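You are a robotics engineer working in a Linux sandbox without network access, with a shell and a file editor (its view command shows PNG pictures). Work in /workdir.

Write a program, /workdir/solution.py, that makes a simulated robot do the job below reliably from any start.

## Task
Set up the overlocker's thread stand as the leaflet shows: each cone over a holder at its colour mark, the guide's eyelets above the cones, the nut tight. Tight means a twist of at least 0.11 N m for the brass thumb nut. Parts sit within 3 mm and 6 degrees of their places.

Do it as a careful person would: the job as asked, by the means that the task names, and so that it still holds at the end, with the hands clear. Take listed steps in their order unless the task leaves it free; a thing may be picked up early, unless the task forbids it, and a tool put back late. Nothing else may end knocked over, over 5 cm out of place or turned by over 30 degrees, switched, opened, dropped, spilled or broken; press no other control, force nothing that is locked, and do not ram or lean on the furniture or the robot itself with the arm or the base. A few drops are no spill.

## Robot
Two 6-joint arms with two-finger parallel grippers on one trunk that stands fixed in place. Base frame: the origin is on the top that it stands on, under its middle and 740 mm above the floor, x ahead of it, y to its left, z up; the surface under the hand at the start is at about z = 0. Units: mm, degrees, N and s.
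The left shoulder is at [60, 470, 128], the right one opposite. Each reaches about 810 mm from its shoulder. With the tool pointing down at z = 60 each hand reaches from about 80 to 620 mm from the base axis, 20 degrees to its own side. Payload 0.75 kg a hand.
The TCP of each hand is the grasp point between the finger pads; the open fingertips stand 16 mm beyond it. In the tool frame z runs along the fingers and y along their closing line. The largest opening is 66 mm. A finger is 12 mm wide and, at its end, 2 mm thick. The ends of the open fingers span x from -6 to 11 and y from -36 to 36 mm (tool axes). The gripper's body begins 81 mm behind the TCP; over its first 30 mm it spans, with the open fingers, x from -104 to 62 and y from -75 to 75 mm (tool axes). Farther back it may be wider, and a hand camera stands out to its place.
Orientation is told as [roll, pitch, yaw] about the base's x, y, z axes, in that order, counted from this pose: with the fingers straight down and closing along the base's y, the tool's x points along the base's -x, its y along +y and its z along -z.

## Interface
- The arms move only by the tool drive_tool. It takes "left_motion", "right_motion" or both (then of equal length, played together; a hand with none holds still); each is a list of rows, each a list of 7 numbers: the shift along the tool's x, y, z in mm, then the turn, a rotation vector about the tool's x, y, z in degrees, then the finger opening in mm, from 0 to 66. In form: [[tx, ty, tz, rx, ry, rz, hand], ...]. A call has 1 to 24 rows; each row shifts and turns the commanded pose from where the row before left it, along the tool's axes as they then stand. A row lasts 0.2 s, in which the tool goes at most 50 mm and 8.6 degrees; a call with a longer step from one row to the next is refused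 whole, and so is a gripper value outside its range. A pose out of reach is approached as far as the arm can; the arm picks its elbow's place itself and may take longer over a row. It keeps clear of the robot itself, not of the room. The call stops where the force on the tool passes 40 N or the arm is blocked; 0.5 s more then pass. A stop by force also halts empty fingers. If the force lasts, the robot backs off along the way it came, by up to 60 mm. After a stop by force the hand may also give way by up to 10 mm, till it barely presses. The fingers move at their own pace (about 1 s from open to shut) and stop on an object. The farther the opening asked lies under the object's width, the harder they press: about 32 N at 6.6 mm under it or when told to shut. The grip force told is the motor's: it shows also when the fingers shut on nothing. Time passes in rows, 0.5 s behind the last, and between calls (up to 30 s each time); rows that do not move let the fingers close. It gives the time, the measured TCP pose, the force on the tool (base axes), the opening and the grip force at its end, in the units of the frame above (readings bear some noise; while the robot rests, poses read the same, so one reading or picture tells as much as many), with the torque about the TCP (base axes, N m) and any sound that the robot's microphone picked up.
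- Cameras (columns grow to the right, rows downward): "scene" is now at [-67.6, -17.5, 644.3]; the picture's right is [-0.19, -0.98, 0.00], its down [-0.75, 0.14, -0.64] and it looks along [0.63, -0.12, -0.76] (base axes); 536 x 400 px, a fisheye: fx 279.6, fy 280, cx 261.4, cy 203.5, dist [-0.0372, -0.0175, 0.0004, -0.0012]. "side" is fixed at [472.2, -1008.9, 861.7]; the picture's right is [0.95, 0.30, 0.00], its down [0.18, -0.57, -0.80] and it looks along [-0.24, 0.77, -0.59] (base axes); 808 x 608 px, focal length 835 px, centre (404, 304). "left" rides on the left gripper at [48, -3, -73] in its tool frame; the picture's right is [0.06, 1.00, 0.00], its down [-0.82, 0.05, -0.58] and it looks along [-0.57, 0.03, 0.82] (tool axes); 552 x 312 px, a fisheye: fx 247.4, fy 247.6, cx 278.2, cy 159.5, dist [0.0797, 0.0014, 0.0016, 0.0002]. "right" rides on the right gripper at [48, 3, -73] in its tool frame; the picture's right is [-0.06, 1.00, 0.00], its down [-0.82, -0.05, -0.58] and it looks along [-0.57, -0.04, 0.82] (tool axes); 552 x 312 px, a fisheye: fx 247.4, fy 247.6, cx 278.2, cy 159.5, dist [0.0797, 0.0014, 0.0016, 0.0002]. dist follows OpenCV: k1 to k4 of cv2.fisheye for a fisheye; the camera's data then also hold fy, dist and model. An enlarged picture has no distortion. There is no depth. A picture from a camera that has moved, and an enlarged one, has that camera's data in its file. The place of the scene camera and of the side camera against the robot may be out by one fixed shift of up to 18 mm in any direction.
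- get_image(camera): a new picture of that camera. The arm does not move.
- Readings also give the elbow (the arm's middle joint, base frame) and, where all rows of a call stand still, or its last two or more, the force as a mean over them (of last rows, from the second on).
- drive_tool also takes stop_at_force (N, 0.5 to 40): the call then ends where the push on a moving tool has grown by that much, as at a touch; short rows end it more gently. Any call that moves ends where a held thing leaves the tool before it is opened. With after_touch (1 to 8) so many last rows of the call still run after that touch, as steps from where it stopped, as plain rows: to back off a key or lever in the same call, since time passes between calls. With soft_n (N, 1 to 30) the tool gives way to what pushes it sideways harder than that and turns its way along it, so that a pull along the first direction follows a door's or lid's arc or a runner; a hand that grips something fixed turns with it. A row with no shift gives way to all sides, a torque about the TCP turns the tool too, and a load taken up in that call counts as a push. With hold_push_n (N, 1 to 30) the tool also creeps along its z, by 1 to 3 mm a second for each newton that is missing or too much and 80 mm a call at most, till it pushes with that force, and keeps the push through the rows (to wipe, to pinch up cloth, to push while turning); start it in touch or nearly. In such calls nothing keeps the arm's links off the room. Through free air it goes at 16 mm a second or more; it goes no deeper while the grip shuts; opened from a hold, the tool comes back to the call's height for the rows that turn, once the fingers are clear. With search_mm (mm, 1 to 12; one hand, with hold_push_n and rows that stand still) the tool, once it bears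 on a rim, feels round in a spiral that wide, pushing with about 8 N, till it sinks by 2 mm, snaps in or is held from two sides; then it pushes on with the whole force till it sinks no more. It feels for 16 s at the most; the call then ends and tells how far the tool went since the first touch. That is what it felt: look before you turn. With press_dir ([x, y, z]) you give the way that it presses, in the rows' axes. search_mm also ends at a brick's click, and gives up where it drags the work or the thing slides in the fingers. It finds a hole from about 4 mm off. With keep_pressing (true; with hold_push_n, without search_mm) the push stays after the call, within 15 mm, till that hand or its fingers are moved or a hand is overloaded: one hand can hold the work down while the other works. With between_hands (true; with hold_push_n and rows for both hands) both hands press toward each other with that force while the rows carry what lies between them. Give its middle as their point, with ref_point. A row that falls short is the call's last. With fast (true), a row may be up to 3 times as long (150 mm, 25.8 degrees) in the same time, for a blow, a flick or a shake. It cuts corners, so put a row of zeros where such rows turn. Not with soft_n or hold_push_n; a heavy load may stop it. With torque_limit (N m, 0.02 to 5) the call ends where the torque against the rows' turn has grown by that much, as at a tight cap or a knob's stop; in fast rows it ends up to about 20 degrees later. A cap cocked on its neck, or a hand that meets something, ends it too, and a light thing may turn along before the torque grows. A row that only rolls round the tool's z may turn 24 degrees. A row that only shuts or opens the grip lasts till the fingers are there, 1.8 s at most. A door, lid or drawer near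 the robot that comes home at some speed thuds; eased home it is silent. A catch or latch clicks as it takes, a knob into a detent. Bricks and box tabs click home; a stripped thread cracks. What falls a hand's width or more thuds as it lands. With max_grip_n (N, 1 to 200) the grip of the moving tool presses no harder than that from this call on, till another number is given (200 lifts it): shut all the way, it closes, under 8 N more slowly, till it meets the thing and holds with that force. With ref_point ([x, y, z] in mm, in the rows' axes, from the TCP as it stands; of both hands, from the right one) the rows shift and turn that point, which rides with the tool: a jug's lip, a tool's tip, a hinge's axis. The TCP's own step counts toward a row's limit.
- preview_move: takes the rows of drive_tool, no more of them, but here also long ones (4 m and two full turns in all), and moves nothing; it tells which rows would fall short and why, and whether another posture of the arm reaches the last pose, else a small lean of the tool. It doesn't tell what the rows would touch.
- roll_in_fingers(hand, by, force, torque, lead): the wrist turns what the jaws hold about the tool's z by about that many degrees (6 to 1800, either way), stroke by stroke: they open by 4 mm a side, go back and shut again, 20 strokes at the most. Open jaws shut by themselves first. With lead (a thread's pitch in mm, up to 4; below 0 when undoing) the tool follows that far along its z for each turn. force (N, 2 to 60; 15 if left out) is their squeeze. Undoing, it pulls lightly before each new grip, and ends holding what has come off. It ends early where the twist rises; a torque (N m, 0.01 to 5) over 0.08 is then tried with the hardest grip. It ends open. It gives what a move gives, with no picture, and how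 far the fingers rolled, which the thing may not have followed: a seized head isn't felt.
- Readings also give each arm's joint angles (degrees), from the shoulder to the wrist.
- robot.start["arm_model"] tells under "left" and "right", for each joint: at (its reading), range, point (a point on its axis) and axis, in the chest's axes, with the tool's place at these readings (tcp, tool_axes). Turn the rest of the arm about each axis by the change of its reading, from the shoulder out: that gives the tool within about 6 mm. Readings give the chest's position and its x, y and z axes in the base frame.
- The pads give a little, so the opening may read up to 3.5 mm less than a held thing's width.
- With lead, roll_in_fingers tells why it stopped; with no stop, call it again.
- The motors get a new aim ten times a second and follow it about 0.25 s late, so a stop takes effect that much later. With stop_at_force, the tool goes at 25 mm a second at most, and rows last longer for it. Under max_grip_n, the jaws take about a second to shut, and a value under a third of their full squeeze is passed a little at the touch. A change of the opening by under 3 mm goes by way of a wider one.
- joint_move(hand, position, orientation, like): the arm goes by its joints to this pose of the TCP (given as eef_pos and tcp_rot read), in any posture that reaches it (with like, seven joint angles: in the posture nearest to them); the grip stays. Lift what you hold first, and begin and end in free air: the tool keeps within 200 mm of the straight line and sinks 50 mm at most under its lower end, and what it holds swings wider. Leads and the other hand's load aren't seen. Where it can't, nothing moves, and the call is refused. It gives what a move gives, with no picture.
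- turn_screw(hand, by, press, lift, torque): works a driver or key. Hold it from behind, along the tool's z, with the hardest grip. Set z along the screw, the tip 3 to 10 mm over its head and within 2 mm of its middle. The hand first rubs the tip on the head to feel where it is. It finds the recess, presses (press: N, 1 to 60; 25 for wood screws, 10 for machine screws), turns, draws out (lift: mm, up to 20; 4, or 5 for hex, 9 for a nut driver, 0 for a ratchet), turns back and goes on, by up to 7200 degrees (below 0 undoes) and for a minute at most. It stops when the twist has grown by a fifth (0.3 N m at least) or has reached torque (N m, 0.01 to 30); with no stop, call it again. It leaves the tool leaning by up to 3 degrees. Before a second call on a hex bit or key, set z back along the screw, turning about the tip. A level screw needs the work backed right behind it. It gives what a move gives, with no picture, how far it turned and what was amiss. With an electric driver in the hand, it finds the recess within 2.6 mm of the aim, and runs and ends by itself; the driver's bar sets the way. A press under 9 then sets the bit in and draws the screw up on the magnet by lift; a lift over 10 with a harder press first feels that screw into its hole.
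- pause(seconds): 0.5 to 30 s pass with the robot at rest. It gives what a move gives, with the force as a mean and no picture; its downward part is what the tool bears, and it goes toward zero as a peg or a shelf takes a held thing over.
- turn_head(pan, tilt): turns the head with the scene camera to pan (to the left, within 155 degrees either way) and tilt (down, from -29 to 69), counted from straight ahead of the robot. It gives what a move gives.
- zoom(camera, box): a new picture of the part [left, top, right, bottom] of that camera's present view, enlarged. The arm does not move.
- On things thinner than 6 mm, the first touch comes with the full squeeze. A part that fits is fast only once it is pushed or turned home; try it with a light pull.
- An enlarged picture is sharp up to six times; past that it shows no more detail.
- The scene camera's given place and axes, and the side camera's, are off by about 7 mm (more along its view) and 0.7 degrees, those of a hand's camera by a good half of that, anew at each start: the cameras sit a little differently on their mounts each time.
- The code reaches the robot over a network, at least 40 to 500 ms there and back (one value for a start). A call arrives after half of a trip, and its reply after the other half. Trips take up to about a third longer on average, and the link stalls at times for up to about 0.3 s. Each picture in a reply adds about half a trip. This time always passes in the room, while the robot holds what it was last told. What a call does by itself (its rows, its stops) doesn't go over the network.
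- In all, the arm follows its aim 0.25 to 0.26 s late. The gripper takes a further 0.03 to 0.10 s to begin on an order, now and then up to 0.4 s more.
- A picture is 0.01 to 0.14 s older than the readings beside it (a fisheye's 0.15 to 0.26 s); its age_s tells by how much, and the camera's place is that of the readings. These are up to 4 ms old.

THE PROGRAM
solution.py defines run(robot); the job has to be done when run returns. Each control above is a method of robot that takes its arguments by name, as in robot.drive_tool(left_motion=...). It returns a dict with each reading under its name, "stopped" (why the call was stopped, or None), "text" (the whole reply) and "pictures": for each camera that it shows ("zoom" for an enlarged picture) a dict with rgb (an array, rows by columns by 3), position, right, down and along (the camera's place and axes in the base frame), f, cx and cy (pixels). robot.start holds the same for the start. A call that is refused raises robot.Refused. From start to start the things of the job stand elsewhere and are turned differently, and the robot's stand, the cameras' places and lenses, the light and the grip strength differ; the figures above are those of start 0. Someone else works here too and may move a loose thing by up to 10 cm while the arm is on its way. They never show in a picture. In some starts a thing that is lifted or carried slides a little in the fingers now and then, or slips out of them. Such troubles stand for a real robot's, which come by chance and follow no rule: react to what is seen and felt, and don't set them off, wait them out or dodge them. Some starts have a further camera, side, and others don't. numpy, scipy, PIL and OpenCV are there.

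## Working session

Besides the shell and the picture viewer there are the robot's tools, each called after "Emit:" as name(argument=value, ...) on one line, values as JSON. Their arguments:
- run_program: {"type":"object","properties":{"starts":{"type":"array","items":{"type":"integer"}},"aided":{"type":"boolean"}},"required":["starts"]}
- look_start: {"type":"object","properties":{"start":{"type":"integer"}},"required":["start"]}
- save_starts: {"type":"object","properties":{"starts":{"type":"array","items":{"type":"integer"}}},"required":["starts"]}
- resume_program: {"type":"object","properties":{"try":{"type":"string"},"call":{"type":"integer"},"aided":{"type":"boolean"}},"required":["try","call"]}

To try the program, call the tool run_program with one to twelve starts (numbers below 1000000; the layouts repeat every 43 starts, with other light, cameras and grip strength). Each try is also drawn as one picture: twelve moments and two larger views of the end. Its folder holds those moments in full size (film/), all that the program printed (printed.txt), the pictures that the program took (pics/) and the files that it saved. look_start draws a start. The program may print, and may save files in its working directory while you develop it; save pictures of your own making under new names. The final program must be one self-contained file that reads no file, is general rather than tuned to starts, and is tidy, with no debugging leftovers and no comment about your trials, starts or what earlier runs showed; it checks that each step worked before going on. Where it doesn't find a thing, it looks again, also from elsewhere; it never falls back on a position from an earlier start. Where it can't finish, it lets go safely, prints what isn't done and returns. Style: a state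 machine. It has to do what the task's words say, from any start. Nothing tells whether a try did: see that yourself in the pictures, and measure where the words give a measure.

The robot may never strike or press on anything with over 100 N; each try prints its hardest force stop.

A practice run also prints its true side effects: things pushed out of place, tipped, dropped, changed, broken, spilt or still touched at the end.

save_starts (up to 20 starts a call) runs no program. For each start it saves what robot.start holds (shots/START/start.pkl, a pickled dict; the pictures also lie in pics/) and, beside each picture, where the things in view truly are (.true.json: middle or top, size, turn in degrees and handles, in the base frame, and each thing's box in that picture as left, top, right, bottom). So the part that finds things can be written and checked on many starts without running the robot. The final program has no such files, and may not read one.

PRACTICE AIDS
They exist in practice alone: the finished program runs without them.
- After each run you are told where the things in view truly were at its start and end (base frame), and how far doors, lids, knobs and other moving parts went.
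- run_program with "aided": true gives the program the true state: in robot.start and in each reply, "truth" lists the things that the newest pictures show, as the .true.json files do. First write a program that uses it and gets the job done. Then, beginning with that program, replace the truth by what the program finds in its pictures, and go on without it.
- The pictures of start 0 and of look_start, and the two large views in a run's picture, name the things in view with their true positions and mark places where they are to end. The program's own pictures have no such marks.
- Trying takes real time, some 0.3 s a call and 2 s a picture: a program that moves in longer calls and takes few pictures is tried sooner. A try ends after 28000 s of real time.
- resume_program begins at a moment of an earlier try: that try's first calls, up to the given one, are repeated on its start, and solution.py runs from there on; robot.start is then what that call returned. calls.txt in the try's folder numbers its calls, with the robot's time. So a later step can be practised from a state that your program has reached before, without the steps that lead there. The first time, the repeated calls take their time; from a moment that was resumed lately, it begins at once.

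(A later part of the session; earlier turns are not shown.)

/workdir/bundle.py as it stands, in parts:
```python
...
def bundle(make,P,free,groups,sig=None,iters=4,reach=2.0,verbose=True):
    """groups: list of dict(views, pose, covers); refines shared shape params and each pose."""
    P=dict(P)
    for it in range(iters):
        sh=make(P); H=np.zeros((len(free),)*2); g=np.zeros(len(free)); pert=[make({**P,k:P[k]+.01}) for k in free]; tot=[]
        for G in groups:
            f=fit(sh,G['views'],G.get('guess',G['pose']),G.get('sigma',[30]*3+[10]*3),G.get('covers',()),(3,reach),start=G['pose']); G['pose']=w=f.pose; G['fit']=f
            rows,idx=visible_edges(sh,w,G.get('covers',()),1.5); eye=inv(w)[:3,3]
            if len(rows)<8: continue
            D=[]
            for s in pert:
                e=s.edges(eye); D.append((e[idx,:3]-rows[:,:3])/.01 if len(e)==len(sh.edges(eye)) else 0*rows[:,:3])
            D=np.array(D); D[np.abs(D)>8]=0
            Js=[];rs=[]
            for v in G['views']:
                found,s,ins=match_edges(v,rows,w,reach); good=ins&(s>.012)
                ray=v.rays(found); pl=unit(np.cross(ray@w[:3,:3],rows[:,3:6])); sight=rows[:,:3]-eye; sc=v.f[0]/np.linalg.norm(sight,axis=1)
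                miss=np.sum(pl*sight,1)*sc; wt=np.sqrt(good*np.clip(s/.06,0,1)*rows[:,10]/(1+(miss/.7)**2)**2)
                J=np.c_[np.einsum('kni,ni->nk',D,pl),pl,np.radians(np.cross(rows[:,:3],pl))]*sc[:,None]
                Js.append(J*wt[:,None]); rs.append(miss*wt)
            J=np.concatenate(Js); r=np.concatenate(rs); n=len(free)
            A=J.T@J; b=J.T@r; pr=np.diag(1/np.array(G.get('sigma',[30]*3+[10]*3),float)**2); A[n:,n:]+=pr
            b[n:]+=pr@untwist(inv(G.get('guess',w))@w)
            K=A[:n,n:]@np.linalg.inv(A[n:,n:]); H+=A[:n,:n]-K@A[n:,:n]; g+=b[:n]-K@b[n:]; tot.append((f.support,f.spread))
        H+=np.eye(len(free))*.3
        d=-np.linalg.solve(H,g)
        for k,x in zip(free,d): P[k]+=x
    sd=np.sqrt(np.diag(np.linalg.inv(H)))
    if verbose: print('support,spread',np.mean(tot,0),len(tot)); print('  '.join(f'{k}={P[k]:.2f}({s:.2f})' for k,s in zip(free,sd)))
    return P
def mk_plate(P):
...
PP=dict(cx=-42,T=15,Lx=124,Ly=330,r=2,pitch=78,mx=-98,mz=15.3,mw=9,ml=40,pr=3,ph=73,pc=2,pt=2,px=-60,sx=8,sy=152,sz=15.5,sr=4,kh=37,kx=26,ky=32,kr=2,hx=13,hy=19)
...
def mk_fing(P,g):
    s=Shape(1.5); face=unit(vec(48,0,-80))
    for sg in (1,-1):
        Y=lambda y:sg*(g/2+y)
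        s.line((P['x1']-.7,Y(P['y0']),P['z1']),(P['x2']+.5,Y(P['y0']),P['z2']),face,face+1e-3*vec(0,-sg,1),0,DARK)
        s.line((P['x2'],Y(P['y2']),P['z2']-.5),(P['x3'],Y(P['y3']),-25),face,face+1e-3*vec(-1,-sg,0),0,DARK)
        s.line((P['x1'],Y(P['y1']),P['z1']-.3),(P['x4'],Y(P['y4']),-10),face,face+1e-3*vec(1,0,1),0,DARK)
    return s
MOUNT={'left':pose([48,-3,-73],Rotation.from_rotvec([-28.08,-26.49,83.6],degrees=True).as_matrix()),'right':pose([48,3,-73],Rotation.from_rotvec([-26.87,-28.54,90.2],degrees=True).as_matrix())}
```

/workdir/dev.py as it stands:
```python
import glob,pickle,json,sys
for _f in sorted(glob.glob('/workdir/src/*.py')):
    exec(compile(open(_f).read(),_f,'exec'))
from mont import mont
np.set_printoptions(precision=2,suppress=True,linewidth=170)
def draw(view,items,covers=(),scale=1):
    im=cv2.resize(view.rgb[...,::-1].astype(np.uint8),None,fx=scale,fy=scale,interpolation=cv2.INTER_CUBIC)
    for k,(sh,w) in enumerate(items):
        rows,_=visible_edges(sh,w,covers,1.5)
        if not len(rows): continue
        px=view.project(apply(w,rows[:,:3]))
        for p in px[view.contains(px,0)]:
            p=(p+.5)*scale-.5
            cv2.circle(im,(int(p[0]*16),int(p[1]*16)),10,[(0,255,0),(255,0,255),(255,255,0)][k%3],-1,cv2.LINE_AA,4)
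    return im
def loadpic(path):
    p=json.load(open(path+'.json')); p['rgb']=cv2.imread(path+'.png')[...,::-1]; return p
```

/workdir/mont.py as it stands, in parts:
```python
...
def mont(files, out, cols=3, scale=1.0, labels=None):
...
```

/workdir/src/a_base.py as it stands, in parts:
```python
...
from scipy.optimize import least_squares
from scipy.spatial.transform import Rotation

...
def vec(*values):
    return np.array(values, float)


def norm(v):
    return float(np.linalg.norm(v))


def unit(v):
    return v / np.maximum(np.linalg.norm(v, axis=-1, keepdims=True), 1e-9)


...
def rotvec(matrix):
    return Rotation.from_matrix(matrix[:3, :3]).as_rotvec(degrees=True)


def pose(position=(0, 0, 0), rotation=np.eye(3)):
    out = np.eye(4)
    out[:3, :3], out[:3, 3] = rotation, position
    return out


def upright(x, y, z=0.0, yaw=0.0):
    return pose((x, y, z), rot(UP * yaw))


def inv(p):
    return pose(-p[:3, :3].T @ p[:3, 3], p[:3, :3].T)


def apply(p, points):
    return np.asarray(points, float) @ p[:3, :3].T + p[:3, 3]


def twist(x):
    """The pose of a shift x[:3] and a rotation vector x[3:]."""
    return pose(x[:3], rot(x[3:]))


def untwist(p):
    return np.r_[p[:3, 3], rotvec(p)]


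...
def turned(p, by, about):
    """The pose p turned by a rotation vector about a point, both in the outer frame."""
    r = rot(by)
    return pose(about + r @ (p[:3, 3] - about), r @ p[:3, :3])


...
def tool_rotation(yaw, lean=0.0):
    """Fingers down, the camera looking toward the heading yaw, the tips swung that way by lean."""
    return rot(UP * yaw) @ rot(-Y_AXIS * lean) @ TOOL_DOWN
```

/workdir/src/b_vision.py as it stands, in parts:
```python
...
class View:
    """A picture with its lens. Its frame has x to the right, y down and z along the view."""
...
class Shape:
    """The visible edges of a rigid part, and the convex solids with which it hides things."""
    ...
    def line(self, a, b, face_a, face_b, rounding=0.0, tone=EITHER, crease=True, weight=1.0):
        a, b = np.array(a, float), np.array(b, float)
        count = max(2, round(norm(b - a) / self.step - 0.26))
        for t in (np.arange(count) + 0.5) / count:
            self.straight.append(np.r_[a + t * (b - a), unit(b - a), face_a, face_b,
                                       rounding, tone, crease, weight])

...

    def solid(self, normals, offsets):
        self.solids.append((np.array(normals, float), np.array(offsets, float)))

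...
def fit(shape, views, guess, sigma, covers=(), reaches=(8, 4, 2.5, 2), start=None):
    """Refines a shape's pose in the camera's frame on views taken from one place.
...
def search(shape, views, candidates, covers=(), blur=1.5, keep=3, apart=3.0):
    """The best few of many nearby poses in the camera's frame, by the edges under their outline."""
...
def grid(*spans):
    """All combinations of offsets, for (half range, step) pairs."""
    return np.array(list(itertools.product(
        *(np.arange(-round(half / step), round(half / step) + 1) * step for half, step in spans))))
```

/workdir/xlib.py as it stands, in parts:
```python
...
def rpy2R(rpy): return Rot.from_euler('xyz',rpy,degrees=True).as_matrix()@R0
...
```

```bash
cd /workdir; python3 - <<'E'
s=open('bundle.py').read()
s=s.replace("""        for G in groups:
            f=fit""","""        for G in groups:
            if 'make' in G: sh=G['make'](P); pert=[G['make']({**P,k:P[k]+.01}) for k in free]
            f=fit""")
s=s.replace("""        s.line((P['x1']-.7,Y(P['y0']),P['z1']),(P['x2']+.5,Y(P['y0']),P['z2']),face,face+1e-3*vec(0,-sg,1),0,DARK)""","""        s.line((P['x1']-.7,Y(P['y0']),P['z1']),(P['x2']+.5,Y(P['y0']),P['z2']),face,face+1e-3*vec(0,-sg,0),0,DARK)""")
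open('bundle.py','w').write(s)
E
cat > t5.py <<'E'
from bundle import *
L=pickle.load(open('runs/006_start3/log.pkl','rb'))
P=pickle.load(open('PF.pkl','rb'))
for k in('x1','x2','x3','x4'): P[k]+=2.7
for k in('z1','z2'): P[k]-=1.2
G=[]
def add(v,h,g):
    w=inv(MOUNT[h]); sh=mk_fing(P,g)
    c=search(sh,[v],[w@pose(d) for d in grid((8,1),(8,1),(8,2))])
    f=max((fit(sh,[v],w,[4,4,4,.4,.4,.4],reaches=(6,3,2),start=k) for k in c),key=lambda f:f.support)
    G.append(dict(views=[v],pose=f.pose,guess=w,sigma=[2.5,2.5,2.5,.3,.3,.3],make=lambda P,g=g:mk_fing(P,g),h=h))
for l in L:
    if l['n']=='fing' and l['d'][l['h']+'_opening']>5: add(View(l['z']),l['h'],l['d'][l['h']+'_opening'])
for s in range(30):
    st=pickle.load(open(f'shots/{s}/start.pkl','rb'))
    for h in ('left','right'): add(View(st['pictures'][h]),h,66)
P=bundle(lambda P:mk_fing(P,66),P,[k for k in P if k!='y0' ]+['y0'],G,iters=8,reach=3)
D=np.array([np.r_[untwist(MOUNT[g['h']]@g['pose']),g['fit'].support,g['fit'].spread] for g in G]); print(D[:8]); print(D[8:].mean(0),D[8:].std(0))
pickle.dump(P,open('PF2.pkl','wb'))
mont([draw(G[i]['views'][0],[(G[i]['make'](P),G[i]['pose'])]) for i in (0,3,4)],'v/a.png',3)
E
python3 t5.py
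```

```text
support,spread [0.95 0.15] 68
x1=7.83(1.83)  x2=-2.00(0.16)  z1=15.96(0.46)  z2=15.99(0.46)  y1=3.71(0.55)  x3=-16.54(0.22)  y3=4.12(0.11)  x4=13.24(0.17)  y4=14.09(0.58)  y2=0.08(0.08)  y0=-0.08(0.11)
[[-1.9   0.8   1.44  0.02  0.37  0.14  0.95  0.12]
 [-1.96  0.79  1.35  0.05  0.29  0.16  0.93  0.14]
 [-2.    0.78  1.1   0.01  0.09  0.13  0.98  0.12]
 [-1.95  0.76  0.75 -0.02  0.02  0.07  1.    0.15]
 [ 1.04  4.72  1.4  -0.27  0.03  0.1   0.59  0.21]
 [-0.13  4.54 -5.27 -0.44 -0.03 -0.21  0.91  0.17]
 [-0.22  4.56 -5.34 -0.42 -0.15 -0.19  1.    0.26]
 [-0.4   4.6  -5.08 -0.33 -0.12  0.04  0.98  0.35]]
[ 0.12  0.12  0.16 -0.01 -0.01 -0.02  0.95  0.14] [2.73 2.61 3.79 0.12 0.09 0.2  0.08 0.05]
```

View /workdir/v/a.png

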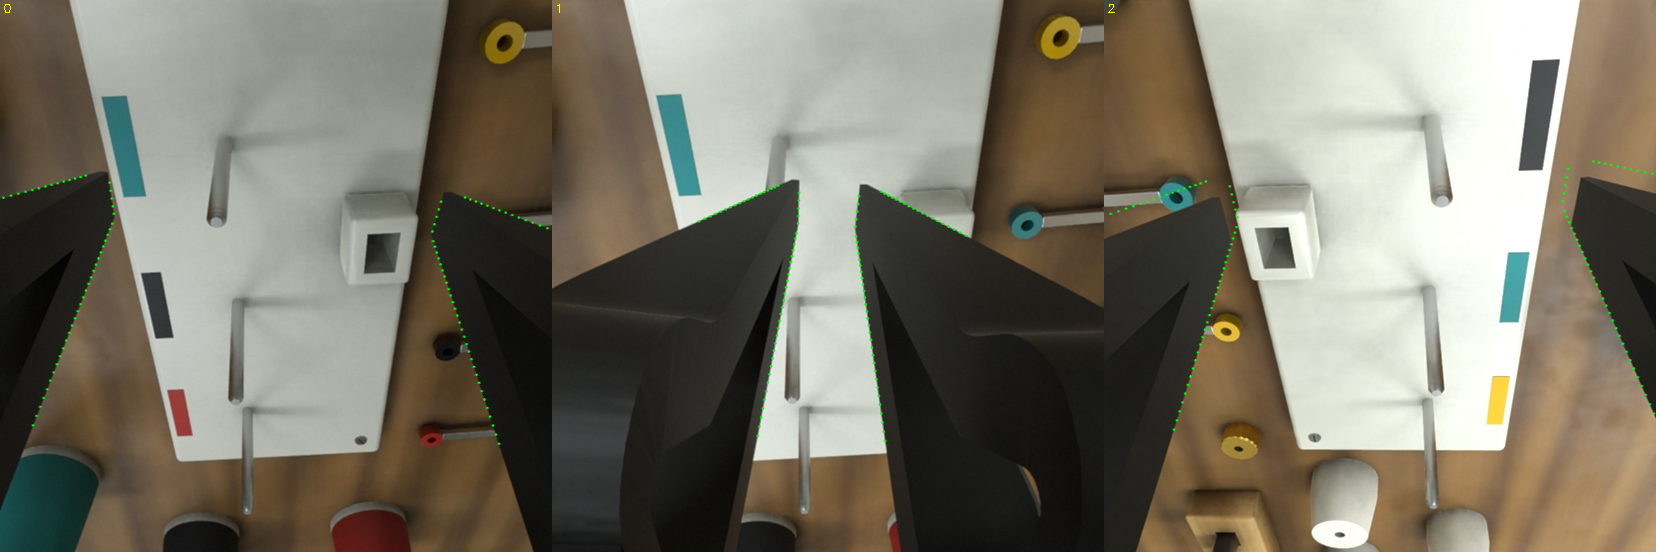

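```bash
cd /workdir; python3 - <<'E'
s=open('src/b_vision.py').read()
s=s.replace("""    def solid(self, normals, offsets):""","""    def hull(self, points):
        planes = np.unique(ConvexHull(points).equations.round(5), axis=0)
        self.solid(planes[:, :3], -planes[:, 3])

    def solid(self, normals, offsets):""")
open('src/b_vision.py','w').write(s)
s=open('src/a_base.py').read()
s=s.replace("from scipy.spatial.transform","from scipy.spatial import ConvexHull\nfrom scipy.spatial.transform")
open('src/a_base.py','w').write(s)
E
cat >> bundle.py <<'E'
def fing_cover(g):
    s=Shape()
    for sg in (1,-1):
        s.hull([(x,sg*(g/2+y),z) for x,y,z in [(-2,0,16),(8,0,16),(-2,3.7,16),(8,3.7,16),(-16.5,4.1,-25),(13.3,14.1,-10),(13,3,-10),(-28,7,-60),(23,7,-60),(23,34,-60),(-28,34,-60)]])
        s.hull([(x,sg*(g/2+y),z) for x in (-20,19) for y in (6,50) for z in (-24,-70)])
    return s
TM={'left':MOUNT['left']@np.eye(4),'right':MOUNT['right']@np.eye(4)}
TOOL3={'left':inv(MOUNT['left'])@twist(vec(-1.95,.78,1.1,0,.15,.12)),'right':inv(MOUNT['right'])@twist(vec(-.2,4.56,-5.25,-.4,-.12,-.15))}
def fix_plate(sh,vs,w,cov,span=7):
    c=search(sh,vs,[twist(np.r_[0,0,0,d])@w for d in grid((span,.7),(span,.7),(3,3))],cov,blur=2.5,keep=4,apart=4)
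    return max((fit(sh,vs,w,[40]*3+[6]*3,cov,reaches=(10,6,4,2.5,2),start=k) for k in c),key=lambda f:f.support*f.count**.5)
E
cat > t6.py <<'E'
from bundle import *
import time
L=pickle.load(open('runs/005_start3/log.pkl','rb'))
L2=pickle.load(open('runs/006_start3/log.pkl','rb'))
P=dict(PP,T=16,mz=16.3,sz=16.3,kh=38,ph=75,sy=151,Lx=123,Ly=329); W=upright(205,-50); sh=mk_plate(P); G=[]
t=time.time()
for l in L[9:]+[l for l in L2 if l['n'] in('sock','fing') and l['d'][l['h']+'_opening']>40]:
    h=l.get('h',l['n']); vs=[View(p) for p in (l.get('im'),l['z']) if p]
    cov=[(fing_cover(l['d'][h+'_opening']),TOOL3[h])]; w=inv(vs[0].pose)@W
    f=fix_plate(sh,vs,w,cov)
    C=W@inv(f.pose); 
    print(h,f'{f.support:.2f} {f.count} {f.spread:.2f}',C[:3,3]-vs[0].pose[:3,3],rotvec(C[:3,:3]@vs[0].pose[:3,:3].T),np.sqrt(np.diag(np.linalg.inv(f.information)))[3:],l['d'][h+'_joint angles'])
    if f.support>.5: G.append(dict(views=vs,pose=f.pose,covers=cov,h=h,l=l))
print(time.time()-t)
pickle.dump(G,open('G1.pkl','wb'))
E
python3 t6.py
```

```text
left 0.78 512 0.32 [-3.78  3.03 -1.6 ] [-0.55 -2.05 -4.84] [0.11 0.1  0.05] [78.9, 53.3, 0.0, 19.1, -4.9, 106.5, 24.9]
left 0.84 414 0.25 [0.37 0.81 0.75] [-0.07 -2.57 -5.28] [0.14 0.2  0.08] [76.3, 11.7, 0.0, 81.5, -4.3, 75.1, -3.2]
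left 0.84 744 0.27 [-0.67  1.48 -0.6 ] [-0.7  -1.29 -5.34] [0.06 0.1  0.03] [75.3, 30.0, 0.0, 61.1, -2.5, 94.0, 4.0]
left 0.95 405 0.28 [-7.01  1.22 -1.5 ] [ 1.02 -2.64 -5.26] [0.1  0.16 0.09] [89.4, 26.5, 0.0, 63.8, -21.1, 86.9, 82.9]
left 0.92 822 0.22 [-7.66  0.12 -1.61] [-0.28 -2.32 -4.87] [0.08 0.11 0.04] [76.3, 34.7, 0.0, 39.9, 0.5, 106.8, 83.9]
left 0.82 453 0.27 [-5.48  1.07 -0.62] [ 1.05 -3.02 -5.22] [0.14 0.21 0.1 ] [91.3, 6.0, 0.0, 88.4, -23.7, 78.3, 67.3]
left 0.81 676 0.24 [-3.    2.07 -1.41] [-0.52 -2.33 -4.65] [0.12 0.11 0.05] [78.9, 40.6, 0.0, 27.7, -3.4, 105.7, 19.6]
left 0.84 459 0.24 [-5.85  1.51 -1.24] [ 0.16 -2.73 -5.1 ] [0.14 0.24 0.08] [81.8, 18.0, 0.0, 64.0, -8.4, 94.0, 60.3]
left 0.78 697 0.24 [-3.12  2.1  -1.46] [-0.49 -2.47 -5.26] [0.09 0.09 0.04] [77.3, 24.9, 0.0, 63.0, -2.4, 88.2, 31.0]
left 0.85 392 0.31 [-0.06  1.27  0.4 ] [-0.42 -1.73 -5.31] [0.13 0.2  0.07] [76.7, 28.0, 0.0, 62.9, -3.9, 87.7, -1.4]
left 0.83 748 0.29 [-0.52  1.71 -0.98] [-0.76 -1.87 -5.5 ] [0.06 0.09 0.03] [74.4, 23.0, 0.0, 74.3, 0.4, 82.2, 5.8]
left 0.91 479 0.27 [-6.97  1.35 -1.77] [ 0.23 -2.86 -5.43] [0.09 0.15 0.06] [80.5, 21.5, 0.0, 73.2, -7.6, 80.4, 76.3]
left 0.85 716 0.26 [-6.15  2.01 -2.24] [-0.43 -2.34 -4.54] [0.1  0.11 0.05] [78.5, 49.9, 0.0, 14.8, -1.6, 112.4, 52.9]
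left 0.81 336 0.24 [-2.29  2.07 -0.86] [-0.65 -2.33 -5.41] [0.12 0.19 0.08] [75.1, 16.3, 0.0, 79.7, 1.4, 82.1, 23.3]
left 0.81 821 0.26 [-3.35  1.92 -0.93] [ 0.35 -3.45 -5.13] [0.09 0.11 0.06] [88.5, 5.9, 0.0, 84.9, -17.2, 73.3, 43.2]
left 0.78 454 0.29 [-5.02  1.55 -1.1 ] [ 0.37 -2.91 -5.24] [0.15 0.27 0.09] [86.7, 5.9, 0.0, 82.5, -13.3, 84.6, 59.2]
left 0.79 702 0.24 [-1.77  2.04 -1.1 ] [-0.37 -2.8  -5.17] [0.08 0.11 0.05] [78.9, 14.0, 0.0, 72.5, -4.1, 83.0, 18.7]
left 0.79 279 0.29 [-1.75 -1.1  -7.6 ] [-0.31 -4.02 -5.93] [0.11 0.24 0.08] [81.0, 5.0, 0.0, 101.9, -11.7, 59.9, 27.6]
left 0.78 660 0.25 [-0.34  1.4  -0.57] [ 0.01 -3.72 -5.  ] [0.11 0.12 0.06] [80.1, 7.5, 0.0, 82.8, -8.4, 65.2, 5.3]
left 0.82 546 0.28 [0.77 0.46 1.61] [-0.2  -1.54 -5.09] [0.14 0.21 0.06] [77.2, 15.7, 0.0, 67.1, -5.0, 96.5, -3.7]
left 0.78 879 0.24 [-4.18  2.18 -1.79] [-0.46 -2.56 -5.06] [0.1  0.12 0.04] [77.6, 17.5, 0.0, 63.7, -1.6, 95.2, 44.5]
left 0.78 310 0.25 [-3.88  2.26 -0.95] [-0.   -2.52 -5.8 ] [0.15 0.19 0.09] [80.6, 15.5, 0.0, 88.3, -9.2, 72.7, 44.7]
right 0.82 620 0.22 [-4.47  4.29 -7.74] [ 2.31 -2.24  0.37] [0.08 0.09 0.04] [70.4, 16.5, 0.0, 83.5, 3.0, 83.6, 18.9]
right 0.78 433 0.21 [-5.29  6.56 -3.75] [ 2.42 -1.3   1.09] [0.17 0.24 0.11] [90.3, -20.8, 0.0, 112.3, -20.9, 78.2, 52.1]
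right 0.89 741 0.24 [-6.27  4.65 -5.46] [ 2.32 -1.73  0.6 ] [0.08 0.12 0.05] [80.4, 14.3, 0.0, 75.5, -8.8, 88.2, 56.0]
right 0.89 512 0.29 [-7.88  5.41 -4.95] [ 2.28 -1.19  1.44] [0.07 0.13 0.07] [88.2, -2.0, 0.0, 109.5, -23.1, 71.7, 81.2]
right 0.83 722 0.21 [-4.22  5.68 -5.75] [ 2.55 -1.88  0.68] [0.09 0.1  0.05] [79.3, 3.2, 0.0, 90.7, -8.7, 78.0, 31.9]
right 0.87 384 0.21 [-5.86  6.02 -4.36] [ 2.43 -1.41  0.9 ] [0.22 0.26 0.15] [88.2, -2.9, 0.0, 92.2, -17.6, 82.9, 57.8]
right 0.85 650 0.24 [-4.81  5.77 -5.7 ] [ 2.58 -1.8   0.85] [0.09 0.1  0.05] [79.1, 5.5, 0.0, 95.9, -9.2, 68.7, 36.3]
right 0.80 394 0.25 [-3.65  6.21 -7.55] [ 2.5  -2.15  0.25] [0.19 0.22 0.09] [72.0, 19.3, 0.0, 70.7, 1.7, 94.8, -8.7]
right 0.91 657 0.26 [-8.67  3.63 -5.38] [ 2.21 -1.71  0.58] [0.08 0.12 0.05] [76.5, 1.9, 0.0, 91.0, -6.6, 90.3, 85.6]
right 0.78 402 0.23 [-2.98  7.56 -2.91] [ 2.46 -1.77  0.79] [0.16 0.23 0.1 ] [80.7, -26.4, 0.0, 116.3, -13.8, 71.3, 23.4]
right 0.83 912 0.23 [-6.06  4.7  -6.11] [ 2.35 -1.94  0.39] [0.08 0.12 0.04] [77.9, -0.9, 0.0, 86.4, -5.0, 88.0, 49.1]
right 0.89 409 0.24 [-7.34  4.21 -6.29] [ 2.29 -1.97  0.28] [0.16 0.25 0.08] [77.2, 14.3, 0.0, 68.2, -3.3, 96.3, 55.3]
right 0.86 815 0.35 [-7.55  6.17 -4.55] [ 2.34 -1.14  1.42] [0.06 0.1  0.05] [89.1, -9.0, 0.0, 116.6, -24.1, 61.8, 73.2]
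right 0.81 359 0.22 [-3.23  7.14 -4.82] [ 2.51 -2.13  0.16] [0.23 0.24 0.12] [73.4, -1.5, 0.0, 89.4, 1.0, 77.7, 1.7]
right 0.81 1013 0.25 [-2.66  5.68 -7.21] [ 2.4  -2.32  0.24] [0.07 0.09 0.03] [67.9, -1.8, 0.0, 94.8, 1.7, 86.3, -8.5]
right 0.96 492 0.27 [-8.19  5.41 -5.6 ] [ 2.17 -1.83  0.48] [0.11 0.18 0.07] [79.5, 14.7, 0.0, 74.8, -7.2, 88.4, 72.6]
right 0.91 711 0.29 [-7.57  4.59 -5.29] [ 2.31 -1.58  0.94] [0.05 0.1  0.04] [79.3, 4.9, 0.0, 100.6, -9.7, 68.3, 72.3]
right 0.83 399 0.25 [-5.97  4.87 -6.44] [ 2.07 -2.15 -0.06] [0.29 0.25 0.1 ] [72.1, 20.6, 0.0, 56.7, 2.0, 107.5, 25.5]
right 0.85 623 0.25 [-6.38  3.81 -6.45] [ 2.21 -1.99  0.49] [0.08 0.1  0.05] [73.6, 13.5, 0.0, 85.6, -0.8, 81.9, 51.7]
right 0.79 436 0.22 [-3.88  7.37 -3.4 ] [ 2.43 -1.75  0.81] [0.13 0.18 0.09] [79.7, -25.1, 0.0, 123.1, -11.5, 61.8, 32.4]
right 0.89 770 0.22 [-7.37  3.34 -6.19] [ 2.31 -1.83  0.67] [0.08 0.13 0.05] [77.8, -2.0, 0.0, 93.0, -8.6, 91.1, 69.8]
right 0.86 417 0.23 [-6.48  5.93 -4.47] [ 2.41 -1.4   0.89] [0.15 0.22 0.1 ] [88.2, -9.1, 0.0, 100.1, -17.6, 78.0, 60.2]
left 0.72 394 0.25 [ 0.49  0.75 -0.59] [-0.8  -1.58 -5.59] [0.05 0.07 0.03] [77.9, 23.1, 0.0, 76.8, -0.7, 80.3, -11.6]
left 0.73 337 0.25 [ 0.62  0.56 -0.61] [-0.8  -1.59 -5.6 ] [0.06 0.08 0.04] [78.0, 23.3, 0.0, 76.5, -0.8, 80.6, -12.0]
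right 0.73 407 0.24 [-2.7   7.34 -6.9 ] [ 2.7  -2.06  0.63] [0.05 0.07 0.03] [74.5, 5.3, 0.0, 102.7, -0.8, 73.0, -15.1]
right 0.74 347 0.24 [-2.85  7.54 -7.01] [ 2.69 -2.02  0.64] [0.05 0.07 0.03] [74.7, 5.4, 0.0, 102.6, -1.0, 72.8, -14.9]
right 0.97 171 0.34 [-1.2   8.73 -6.  ] [ 2.05 -1.52  0.48] [0.4  0.26 0.07] [71.5, 20.6, 0.0, 83.8, -0.9, 75.8, -18.3]
right 1.00 110 0.31 [-8.53  7.59 -5.23] [ 1.21 -1.9   0.43] [1.24 0.18 0.72] [76.2, 17.5, 0.0, 88.4, -11.0, 72.0, 79.5]
right 0.94 138 0.26 [-5.28  6.53 -5.42] [ 2.5  -2.05  1.23] [0.21 0.18 0.13] [77.0, 6.1, 0.0, 107.1, -14.4, 50.7, 39.2]
29.99104142189026
```

```bash
cd /workdir; cat > t7.py <<'E'
from bundle import *
G=pickle.load(open('G1.pkl','rb'))
P=dict(PP,T=16,mz=16.3,sz=16.3,kh=38,ph=75,sy=151,Lx=123,Ly=329)
P=bundle(mk_plate,P,[k for k in P if k not in('pitch','pc','mz')],G,iters=5)
pickle.dump((P,G),open('G2.pkl','wb'))
E
python3 t7.py
cat > t8.py <<'E'
from bundle import *
P,G=pickle.load(open('G2.pkl','rb'))
st=pickle.load(open('shots/3/start.pkl','rb')); W=upright(205,-50)
J=[0,1,3,4,5,6]
def fk(m,q,frames=False):
    F=pose([0,0,128]);A=[]
    for k,i in enumerate(J):
        A.append((apply(F,m['point'][i]),F[:3,:3]@unit(np.array(m['axis'][i]))))
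        F=F@turned(np.eye(4),unit(np.array(m['axis'][i]))*(q[k]-m['at'][i]),np.array(m['point'][i]))
    F=F@pose(m['tcp'],Rotation.from_matrix(np.array(m['tool_axes']).T).as_matrix())
    return (F,A) if frames else F
for h in('left','right'):
    m=st['arm_model'][h]; D=[]
    gs=[g for g in G if g['h']==h]
    told=[]
    for g in gs:
        d=g['l']['d']; T=pose(d[h+'_eef_pos'],rpy2R(d[h+'_tcp_rot'])); told.append(untwist(inv(MOUNT[h])@inv(T)@g['views'][0].pose))
    M=MOUNT[h]@twist(np.median(told,0))
    for g in gs:
        d=g['l']['d']; q0=np.array(d[h+'_joint angles'])[J]; T=g['views'][0].pose@inv(M)
        q=least_squares(lambda q:np.r_[untwist(inv(T)@fk(m,q))*[1,1,1,2,2,2],(q-q0)*.5],q0).x
        F,A=fk(m,q,True)
        lever=lambda j,p:np.cross(p-A[j][0],-UP)@A[j][1]/300
        c=apply(F,[-15,0,-100])
        tq=np.array([[lever(1,A[2][0]),lever(1,A[4][0]),lever(2,A[4][0]),lever(3,c)*3,lever(4,c)*3,lever(5,c)*3,lever(1,c)-lever(1,A[4][0]),lever(2,c)-lever(2,A[4][0])]])[0]
        Wr=np.r_[d[h+'_ft_force'],d[h+'_torque']]; tau=np.array([np.cross(F[:3,3]-p,Wr[:3])@a/1000+Wr[3:]@a for p,a in A])
        D.append((q,tq,g,tau))
    def res(x,mode,full=False):
        R=[]
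        for q,tq,g,tau in D:
            dq=x[:6].copy()
            if mode>=1: dq+=np.r_[0,x[12]*tq[0]+x[13]*tq[1],x[14]*tq[2],x[15]*tq[3],x[16]*tq[4],x[17]*tq[5]]
            if mode>=2: dq+=x[18:24]*tau
            C=fk(m,q+dq)@M@twist(x[6:12]); e=untwist(inv(g['pose'])@inv(C)@W@upright(*x[24:28]))
            if full:
                Ct=W@upright(*x[24:28])@inv(g['pose']); Tt=Ct@TOOL3[h]; Tm=C@TOOL3[h]
                R.append(np.r_[Tt[:3,3]-Tm[:3,3],rotvec(Tt[:3,:3]@Tm[:3,:3].T)])
            else:
                cov=np.linalg.inv(g['fit'].information)*.5+np.diag([.3,.3,.3,.05,.05,.05])**2
                R.append(np.linalg.cholesky(np.linalg.inv(cov)).T@e)
        return np.array(R) if full else np.r_[np.concatenate(R),x[:6]/3,x[6:9]/4,x[9:12]/.4,x[12:24]/2,x[24:]/[.5,.5,.5,.1]]
    for mode in (0,1,2):
        s=least_squares(res,np.zeros(28),args=(mode,),loss='soft_l1'); x=s.x; R=res(x,mode,True)
        print(h,mode,round(s.cost),'off',x[:6],'mnt',x[6:12],'\n   sag',x[12:18],'tau',x[18:24],x[24:],'rms',R.std(0))
    print('mount by fingers',untwist(inv(M)@inv(TOOL3[h])))
    print(res(x,2,True)[:12])
E
python3 t8.py
```

```text
support,spread [0.95 0.23] 51
cx=-43.47(0.82)  T=16.31(0.14)  Lx=127.38(1.63)  Ly=333.56(0.98)  r=6.83(0.67)  mx=-98.06(0.07)  mw=8.86(0.03)  ml=40.00(0.08)  pr=2.95(0.01)  ph=75.39(0.19)  pt=2.08(0.12)  px=-60.00(0.05)  sx=7.03(0.10)  sy=150.22(0.15)  sz=15.86(0.20)  sr=3.54(0.04)  kh=37.96(0.13)  kx=25.91(0.19)  ky=31.55(0.17)  kr=1.84(0.28)  hx=12.61(0.05)  hy=18.60(0.06)
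left 0 25 off [ 0.8   0.4  -0.31 -1.61 -0.6  -4.64] mnt [-0.46 -1.68 -2.61 -0.57 -0.15 -0.04] 
   sag [ 0.  0.  0. -0. -0. -0.] tau [ 0. -0.  0. -0.  0. -0.] [ 0.49 -0.53 -0.34 -0.21] rms [0.54 0.29 0.47 0.1  0.16 0.03]
left 1 25 off [ 0.8   0.46 -0.1  -1.62 -0.59 -4.65] mnt [-0.48 -1.68 -2.59 -0.57 -0.16 -0.04] 
   sag [ 0.14 -0.13 -0.15  0.04 -0.05 -0.39] tau [-0.  0. -0. -0.  0.  0.] [ 0.44 -0.32 -0.21 -0.22] rms [0.54 0.3  0.47 0.11 0.16 0.03]
left 2 24 off [ 0.8   0.42  0.15 -1.62 -0.54 -4.65] mnt [-0.5  -1.69 -2.64 -0.57 -0.16 -0.05] 
   sag [ 0.05 -0.05 -0.46  0.06 -0.08 -0.29] tau [ 0.   -0.01  0.01  0.   -0.01  0.13] [ 0.45 -0.36 -0.17 -0.22] rms [0.55 0.29 0.45 0.1  0.16 0.04]
mount by fingers [-0.51 -2.28 -2.86 -0.11  0.05 -0.12]
[[ 0.13  0.18 -0.01  0.03  0.05  0.03]
 [ 0.09  0.19  0.11 -0.01  0.02  0.07]
 [ 0.04  0.04 -0.33 -0.09  0.08  0.01]
 [ 0.62 -0.08  0.42  0.04  0.23 -0.04]
 [ 0.14 -0.14  0.17  0.01  0.02  0.  ]
 [ 1.23 -0.28  0.87  0.14  0.4  -0.07]
 [ 0.18  0.06 -0.   -0.04  0.03  0.04]
 [ 0.76 -0.21  0.56  0.07  0.14  0.03]
 [ 0.08 -0.12 -0.09 -0.02 -0.01  0.  ]
 [ 0.19  0.15  0.22  0.    0.06  0.03]
 [-0.1  -0.05 -0.49 -0.1  -0.01 -0.01]
 [ 0.05 -0.25  0.07  0.11  0.07  0.02]]
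right 0 41 off [ 1.14  0.1  -0.26 -0.89 -2.68 -0.07] mnt [-3.81 -3.32  4.06 -0.09 -0.32 -0.16] 
   sag [-0.  0.  0.  0. -0. -0.] tau [-0. -0. -0. -0.  0.  0.] [2.58 0.8  0.15 0.89] rms [0.43 0.36 0.56 0.12 0.17 0.06]
right 1 40 off [ 1.24  0.14 -0.21 -0.91 -2.64 -0.07] mnt [-3.83 -3.41  4.2  -0.11 -0.31 -0.15] 
   sag [ 0.14 -0.11  0.02  0.14 -0.02 -0.99] tau [ 0.  0. -0.  0.  0. -0.] [1.84 0.66 0.1  0.99] rms [0.43 0.36 0.58 0.12 0.17 0.05]
right 2 38 off [ 1.26 -0.14  0.02 -0.91 -2.61 -0.06] mnt [-3.85 -3.58  4.37 -0.1  -0.31 -0.16] 
   sag [-0.1   0.15 -0.24  0.13  0.01 -0.49] tau [ 0.03 -0.01  0.01 -0.04 -0.01 -0.31] [1.65 0.61 0.09 1.01] rms [0.45 0.37 0.54 0.12 0.17 0.05]
mount by fingers [-3.58 -2.86  4.67  0.08 -0.38 -0.1 ]
[[ 0.21 -0.19 -0.19  0.02  0.04 -0.  ]
 [ 0.99  0.86  1.35 -0.27  0.36 -0.05]
 [ 0.01 -0.04  0.32 -0.02  0.01 -0.04]
 [ 0.01  0.55  0.28 -0.09  0.    0.02]
 [ 0.14  0.04 -0.16  0.03 -0.02 -0.01]
 [ 1.02  0.89  0.96 -0.15  0.24 -0.05]
 [-0.03 -0.15 -0.12  0.11  0.03  0.03]
 [ 0.54 -0.26 -0.53  0.13  0.19  0.02]
 [-0.01 -0.1  -0.07  0.03  0.01 -0.03]
 [-0.07  0.72 -0.03 -0.07 -0.03 -0.03]
 [ 0.17 -0.01 -0.05 -0.03  0.02 -0.  ]
 [ 0.64  0.56 -0.07 -0.11  0.16 -0.05]]
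```

```bash
cd /workdir; sed -e 's/T=g\[.views.\]\[0\].pose@inv(M)/T=pose(d[h+"_eef_pos"],rpy2R(d[h+"_tcp_rot"]))/' -e 's/for mode in (0,1,2)/for mode in (0,2)/' -e 's/print(res(x,2,True)\[:12\])//' t8.py > t9.py; python3 t9.py
cat > t10.py <<'E'
from bundle import *
P,G=pickle.load(open('G2.pkl','rb'))
P.update(T=16,mz=16.1,r=3,Lx=124,Ly=330,cx=-42,sz=16,px=-60)
Pq=bundle(mk_plate,P,'cx Lx Ly mx mw ml pr ph pt sx sy sz sr kh kx ky kr hx hy mz'.split(),[g for g in G if g['views'][-1].dist is None],iters=4)
for g in G: g['views']=g['views'][-1:]
Pq=bundle(mk_plate,P,'cx Lx Ly mx mw ml pr ph pt sx sy sz sr kh kx ky kr hx hy mz'.split(),[g for g in G if g['views'][-1].dist is None],iters=4)
Pq=bundle(mk_plate,P,'cx Lx Ly mx mw ml pr ph pt sx sy sz sr kh kx ky kr hx hy mz'.split(),[g for g in G if g['views'][-1].dist is not None],iters=4)
E
python3 t10.py
```

```text
left 0 31 off [ 0.76  0.34 -0.21 -1.61 -0.74 -4.68] mnt [-0.32 -2.33 -3.34 -0.49 -0.12 -0.03] 
   sag [-0.  0.  0.  0. -0. -0.] tau [-0.  0.  0.  0. -0. -0.] [ 0.16  0.48 -0.31 -0.22] rms [0.59 0.31 0.43 0.11 0.16 0.04]
left 2 29 off [ 0.76  0.72 -0.19 -1.6  -0.72 -4.67] mnt [-0.31 -2.12 -3.79 -0.48 -0.12 -0.02] 
   sag [ 0.13 -0.22 -0.13 -0.13 -0.08 -1.21] tau [ 0.01 -0.    0.01 -0.01 -0.01  0.22] [ 0.23  0.14 -0.2  -0.19] rms [0.61 0.31 0.42 0.1  0.17 0.04]
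mount by fingers [-0.51 -2.28 -2.86 -0.11  0.05 -0.12]
right 0 42 off [ 0.96  0.14 -0.27 -0.93 -2.65 -0.08] mnt [-3.63 -2.83  4.38 -0.1  -0.27 -0.14] 
   sag [ 0. -0. -0.  0. -0.  0.] tau [-0. -0.  0.  0.  0.  0.] [4.38 0.92 0.17 0.75] rms [0.45 0.34 0.56 0.13 0.17 0.05]
right 2 39 off [ 1.26  0.53 -0.64 -0.96 -2.64 -0.09] mnt [-3.62 -2.88  4.46 -0.13 -0.25 -0.13] 
   sag [ 0.66 -0.6   0.6   0.18 -0.06 -1.04] tau [ 0.02 -0.02  0.01 -0.01 -0.01 -0.13] [1.98 0.69 0.12 1.06] rms [0.46 0.34 0.56 0.13 0.17 0.04]
mount by fingers [-3.58 -2.86  4.67  0.08 -0.38 -0.1 ]
support,spread [0.88 0.23] 29
cx=-42.80(0.09)  Lx=124.61(0.16)  Ly=329.09(0.24)  mx=-98.05(0.04)  mw=8.92(0.03)  ml=40.04(0.08)  pr=2.95(0.01)  ph=75.31(0.23)  pt=2.13(0.14)  sx=6.97(0.10)  sy=150.07(0.17)  sz=16.05(0.22)  sr=3.61(0.05)  kh=37.95(0.14)  kx=25.95(0.20)  ky=31.60(0.17)  kr=1.88(0.29)  hx=12.66(0.05)  hy=18.65(0.07)  mz=16.21(0.13)
support,spread [0.88 0.18] 29
cx=-42.60(0.09)  Lx=124.42(0.17)  Ly=329.24(0.31)  mx=-98.05(0.04)  mw=8.98(0.03)  ml=40.08(0.09)  pr=2.95(0.01)  ph=75.59(0.25)  pt=2.09(0.15)  sx=6.98(0.12)  sy=150.03(0.20)  sz=16.28(0.24)  sr=3.72(0.05)  kh=38.14(0.16)  kx=25.99(0.20)  ky=31.67(0.18)  kr=1.92(0.30)  hx=12.71(0.05)  hy=18.70(0.07)  mz=16.31(0.14)
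support,spread [0.97 0.19] 22
cx=-43.96(0.11)  Lx=125.67(0.19)  Ly=328.40(0.39)  mx=-98.01(0.08)  mw=8.57(0.08)  ml=39.78(0.20)  pr=2.91(0.03)  ph=74.21(0.34)  pt=2.02(0.12)  sx=6.73(0.20)  sy=149.88(0.22)  sz=15.61(0.32)  sr=3.36(0.08)  kh=37.09(0.24)  kx=25.47(0.54)  ky=31.01(0.43)  kr=1.29(0.70)  hx=12.29(0.14)  hy=18.28(0.19)  mz=15.69(0.24)
```

```bash
cd /workdir; cat > src/d_chain.py <<'E'
# ---------------------------------------------------------------------------------- the arms

JOINTS = [0, 1, 3, 4, 5, 6]     # the third of the seven readings is no joint


class Chain:
    """The kinematics of one arm."""

    def __init__(self, model, chest):
        self.zero = np.array(model["at"], float)[JOINTS]
        self.limits = np.array(model["range"], float)[JOINTS]
        self.points = apply(chest, np.array(model["point"])[JOINTS])
        self.axes = unit(np.array(model["axis"])[JOINTS] @ chest[:3, :3].T)
        axes = Rotation.from_matrix(np.array(model["tool_axes"]).T).as_matrix()
        self.tool = chest @ pose(model["tcp"], axes)
        self.shoulder, elbow, wrist = self.points[[1, 2, 4]]
        self.stretch = norm(elbow - self.shoulder) + norm(wrist - elbow)
        self.wrist = apply(inv(self.tool), wrist)
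        self.skew = np.array([np.cross(np.eye(3), axis) for axis in self.axes])

    def frames(self, q):
        """The tool's pose, and a point on each joint's axis and that axis."""
        angles = np.radians(q - self.zero)[:, None, None]
        turns = np.eye(3) + np.sin(angles) * self.skew + (1 - np.cos(angles)) * self.skew @ self.skew
        rotation, shift, points, axes = np.eye(3), np.zeros(3), [], []
        for turn, point, axis in zip(turns, self.points, self.axes):
            points.append(rotation @ point + shift)
            axes.append(rotation @ axis)
            rotation = rotation @ turn
            shift = points[-1] - rotation @ point
        return pose(shift, rotation) @ self.tool, np.array(points), np.array(axes)

    def forward(self, q):
        return self.frames(q)[0]

    def jacobian(self, q):
        """The tool's pose, and its shift (mm) and turn (degrees) for a degree of each joint."""
        tool, points, axes = self.frames(q)
        return tool, np.c_[np.radians(np.cross(axes, tool[:3, 3] - points)), axes].T

    def slack(self, tool):
        """How far the arm is from its full stretch with the tool at this pose."""
        return self.stretch - norm(apply(tool, self.wrist) - self.shoulder)

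    def inverse(self, target, seed):
        """The joint angles near seed that give a tool pose, or None."""
        q = np.array(seed, float)
        for _ in range(60 if self.slack(target) > 0 else 0):
            tool, jacobian = self.jacobian(q)
            miss = np.r_[target[:3, 3] - tool[:3, 3], rotvec(target[:3, :3] @ tool[:3, :3].T)]
            if np.abs(miss).max() < 2e-3:
                return q
            step = np.linalg.solve(jacobian.T @ jacobian + 1e-5 * np.eye(6), jacobian.T @ miss)
            q += step * min(1.0, 20 / np.abs(step).max())
            q[2] = max(q[2], -10.5)
        return None


def read_tool(reply, hand):
    turn = Rotation.from_euler("xyz", reply[hand + "_tcp_rot"], degrees=True).as_matrix()
    return pose(reply[hand + "_eef_pos"], turn @ TOOL_DOWN)


E
cat > build.sh <<'E'
#!/bin/bash
# build.sh [experiment.py]: concatenates the sources (and an experiment that overrides run)
cd /workdir; cat src/*.py $@ > solution.py; python3 -c "import ast;ast.parse(open('solution.py').read())"
E
chmod +x build.sh; mkdir -p x
cat > x/sysid.py <<'E'
def run(robot):
    import pickle
    np.set_printoptions(precision=2,suppress=True,linewidth=170)
    log=[]; d=robot.start; ch={}; cmd={}; qc={}
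    for h in('left','right'):
        ch[h]=Chain(d['arm_model'][h],pose([0,0,128]))
    for k,(p,yaw,lean) in enumerate([([295,-30,200],60,12),([300,300,200],0,0),([200,100,190],30,0)]):
        for h,sg in(('left',1),('right',-1)):
            if k==0: p[1]=70 if h=='right' else 60
            T=pose([p[0],p[1]*sg+ (sg*60 if k==0 else 0),p[2]],tool_rotation(-sg*yaw,lean))
            d=robot.joint_move(hand=h,position=list(T[:3,3]),orientation=list(Rotation.from_matrix(T[:3,:3]@TOOL_DOWN).as_euler('xyz',degrees=True)))
            cmd[h]=T; qc[h]=ch[h].inverse(T,np.array(d[h+'_joint angles'])[JOINTS])
            print(h,d['time'],qc[h],np.array(d[h+'_joint angles'])[JOINTS]-qc[h]); 
        def step(dq,n=1,still=0,tag=''):
            rows={}
            for h in cmd:
                rows[h]=[]
                for i in range(n):
                    qc[h]=qc[h]+dq/n; T=ch[h].forward(qc[h]); rows[h].append([*map(float,untwist(inv(cmd[h])@T)),66]); cmd[h]=T
                rows[h]+=[[0]*6+[66]]*still
            d=robot.drive_tool(left_motion=rows['left'],right_motion=rows['right'])
            log.append(dict(k=k,tag=tag,d={a:b for a,b in d.items() if a!='text'},qc=dict(qc)))
        u=vec(1,1,2,1,1,1)*.15
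        step(0*u)
        for sg,n in((1,10),(-1,14),(1,10)):
            for i in range(n): step(u*sg,tag='s')
        for sg in (-1,1):
            step(u*sg*14,n=3,tag='big')
            for i in range(4): step(0*u,tag='rest')
            step(0*u,still=12,tag='rest')
    pickle.dump(log,open('log.pkl','wb'))
E
./build.sh x/sysid.py
```

```text
(no output)
```

Emit:
run_program(starts=[1,5])

```text
start 1: the program ran to its end; ended at 184 s after 147 calls; force stops 0; side effects: none; picture: runs/007_start1/film.png
truly, at the start (base frame, mm): white cone holder middle [99.0, 261.0, 20.0], turned 93.0 degrees; white cone holder middle [198.0, 223.0, 20.0], turned -167.0 degrees; white cone holder middle [320.0, 272.0, 20.0], turned -85.0 degrees; white cone holder middle [240.0, 372.0, 20.0], turned -118.0 degrees; yellow thread cone middle [454.0, -283.0, 55.0], turned 62.0 degrees; teal thread cone middle [167.0, -191.0, 55.0], turned 147.0 degrees; black thread cone middle [369.0, -370.0, 55.0], turned -81.0 degrees; red thread cone middle [264.0, -243.0, 55.0], turned -79.0 degrees; silver lower mast middle [440.0, 335.0, 59.0], turned -90.0 degrees; black upper mast middle [440.0, 265.0, 53.0], turned -90.0 degrees; grey thread guide middle [452.0, -13.0, 7.0], turned -95.0 degrees; brass thumb nut middle [432.0, 188.0, 6.0], turned 20.0 degrees
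truly, at the end (base frame, mm): white cone holder middle [99.0, 261.0, 20.0], turned 93.0 degrees; white cone holder middle [198.0, 223.0, 20.0], turned -167.0 degrees; white cone holder middle [320.0, 272.0, 20.0], turned -85.0 degrees; white cone holder middle [240.0, 372.0, 20.0], turned -118.0 degrees; yellow thread cone middle [454.0, -283.0, 55.0], turned 62.0 degrees; teal thread cone middle [167.0, -191.0, 55.0], turned 147.0 degrees; black thread cone middle [369.0, -370.0, 55.0], turned -81.0 degrees; red thread cone middle [264.0, -243.0, 55.0], turned -79.0 degrees; silver lower mast middle [440.0, 335.0, 59.0], turned -90.0 degrees; black upper mast middle [440.0, 265.0, 53.0], turned -90.0 degrees; grey thread guide middle [452.0, -13.0, 7.0], turned -95.0 degrees; brass thumb nut middle [432.0, 188.0, 6.0], turned 20.0 degrees
left 1.7 [55.7   4.24 91.01  0.94 72.84 -4.53] [-0.2   0.06  0.09 -0.14  0.46  0.43]
right 3.9 [54.83  2.67 92.99  1.12 72.44 -5.44] [-0.33  0.13  0.81  0.08  0.26  0.14]
left 63.9 [ 35.3  -11.95 108.49   0.03  83.51  35.25] [ 0.4   1.45 -0.19 -0.03 -0.31 -0.05]
right 65.5 [ 35.31 -11.95 108.49   0.02  83.5   35.26] [ 0.29  1.65 -0.19  0.18 -0.2  -0.46]
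left 124.9 [69.26  7.26 88.17  0.03 84.61 39.22] [-0.26  0.04  1.03  0.17 -0.01 -0.12]
right 126.7 [69.27  7.27 88.16  0.03 84.61 39.22] [-0.27  0.13  0.74  0.07 -0.01 -0.12]

start 5: the program ran to its end; ended at 183 s after 147 calls; force stops 0; side effects: none; picture: runs/007_start5/film.png
truly, at the start (base frame, mm): white cone holder middle [113.0, 281.0, 20.0], turned 122.0 degrees; white cone holder middle [235.0, 441.0, 20.0], turned 15.0 degrees; white cone holder middle [240.0, 300.0, 20.0], turned -36.0 degrees; white cone holder middle [321.0, 328.0, 20.0], turned 135.0 degrees; yellow thread cone middle [390.0, -295.0, 55.0], turned -60.0 degrees; teal thread cone middle [166.0, -210.0, 55.0], turned -112.0 degrees; black thread cone middle [209.0, -383.0, 55.0], turned -53.0 degrees; red thread cone middle [272.0, -195.0, 55.0], turned 72.0 degrees; silver lower mast middle [440.0, 385.0, 59.0], turned -90.0 degrees; black upper mast middle [440.0, 315.0, 53.0], turned -90.0 degrees; grey thread guide middle [462.0, 9.0, 7.0], turned -86.0 degrees; brass thumb nut middle [431.0, 193.0, 6.0], turned -150.0 degrees; leaflet middle [638.0, 68.0, 133.0], turned -94.0 degrees
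truly, at the end (base frame, mm): white cone holder middle [113.0, 281.0, 20.0], turned 122.0 degrees; white cone holder middle [235.0, 441.0, 20.0], turned 15.0 degrees; white cone holder middle [240.0, 300.0, 20.0], turned -36.0 degrees; white cone holder middle [321.0, 328.0, 20.0], turned 135.0 degrees; yellow thread cone middle [390.0, -295.0, 55.0], turned -60.0 degrees; teal thread cone middle [166.0, -210.0, 55.0], turned -112.0 degrees; black thread cone middle [209.0, -383.0, 55.0], turned -53.0 degrees; red thread cone middle [272.0, -195.0, 55.0], turned 72.0 degrees; silver lower mast middle [440.0, 385.0, 59.0], turned -90.0 degrees; black upper mast middle [440.0, 315.0, 53.0], turned -90.0 degrees; grey thread guide middle [462.0, 9.0, 7.0], turned -86.0 degrees; brass thumb nut middle [431.0, 193.0, 6.0], turned -150.0 degrees; leaflet middle [638.0, 68.0, 133.0], turned -94.0 degrees
left 1.5 [55.69  4.23 91.01  0.93 72.84 -4.54] [-0.29  0.07 -0.11  0.17  0.36  0.04]
right 3.6 [54.84  2.67 92.99  1.12 72.43 -5.43] [-0.34  0.03  0.91  0.08  0.27 -0.17]
left 62.5 [ 35.29 -11.95 108.47   0.03  83.51  35.25] [ 0.31  1.35  0.03  0.07 -0.41 -0.55]
right 64.1 [ 35.32 -11.95 108.49   0.03  83.5   35.27] [ 0.28  1.55 -0.09  0.07 -0.4  -0.17]
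left 123.8 [69.26  7.27 88.15  0.03 84.62 39.21] [-0.16  0.23  0.75  0.07 -0.02 -0.01]
right 125.5 [69.28  7.27 88.16  0.03 84.6  39.23] [-0.18  0.03  0.94 -0.13 -0.1  -0.23]
```

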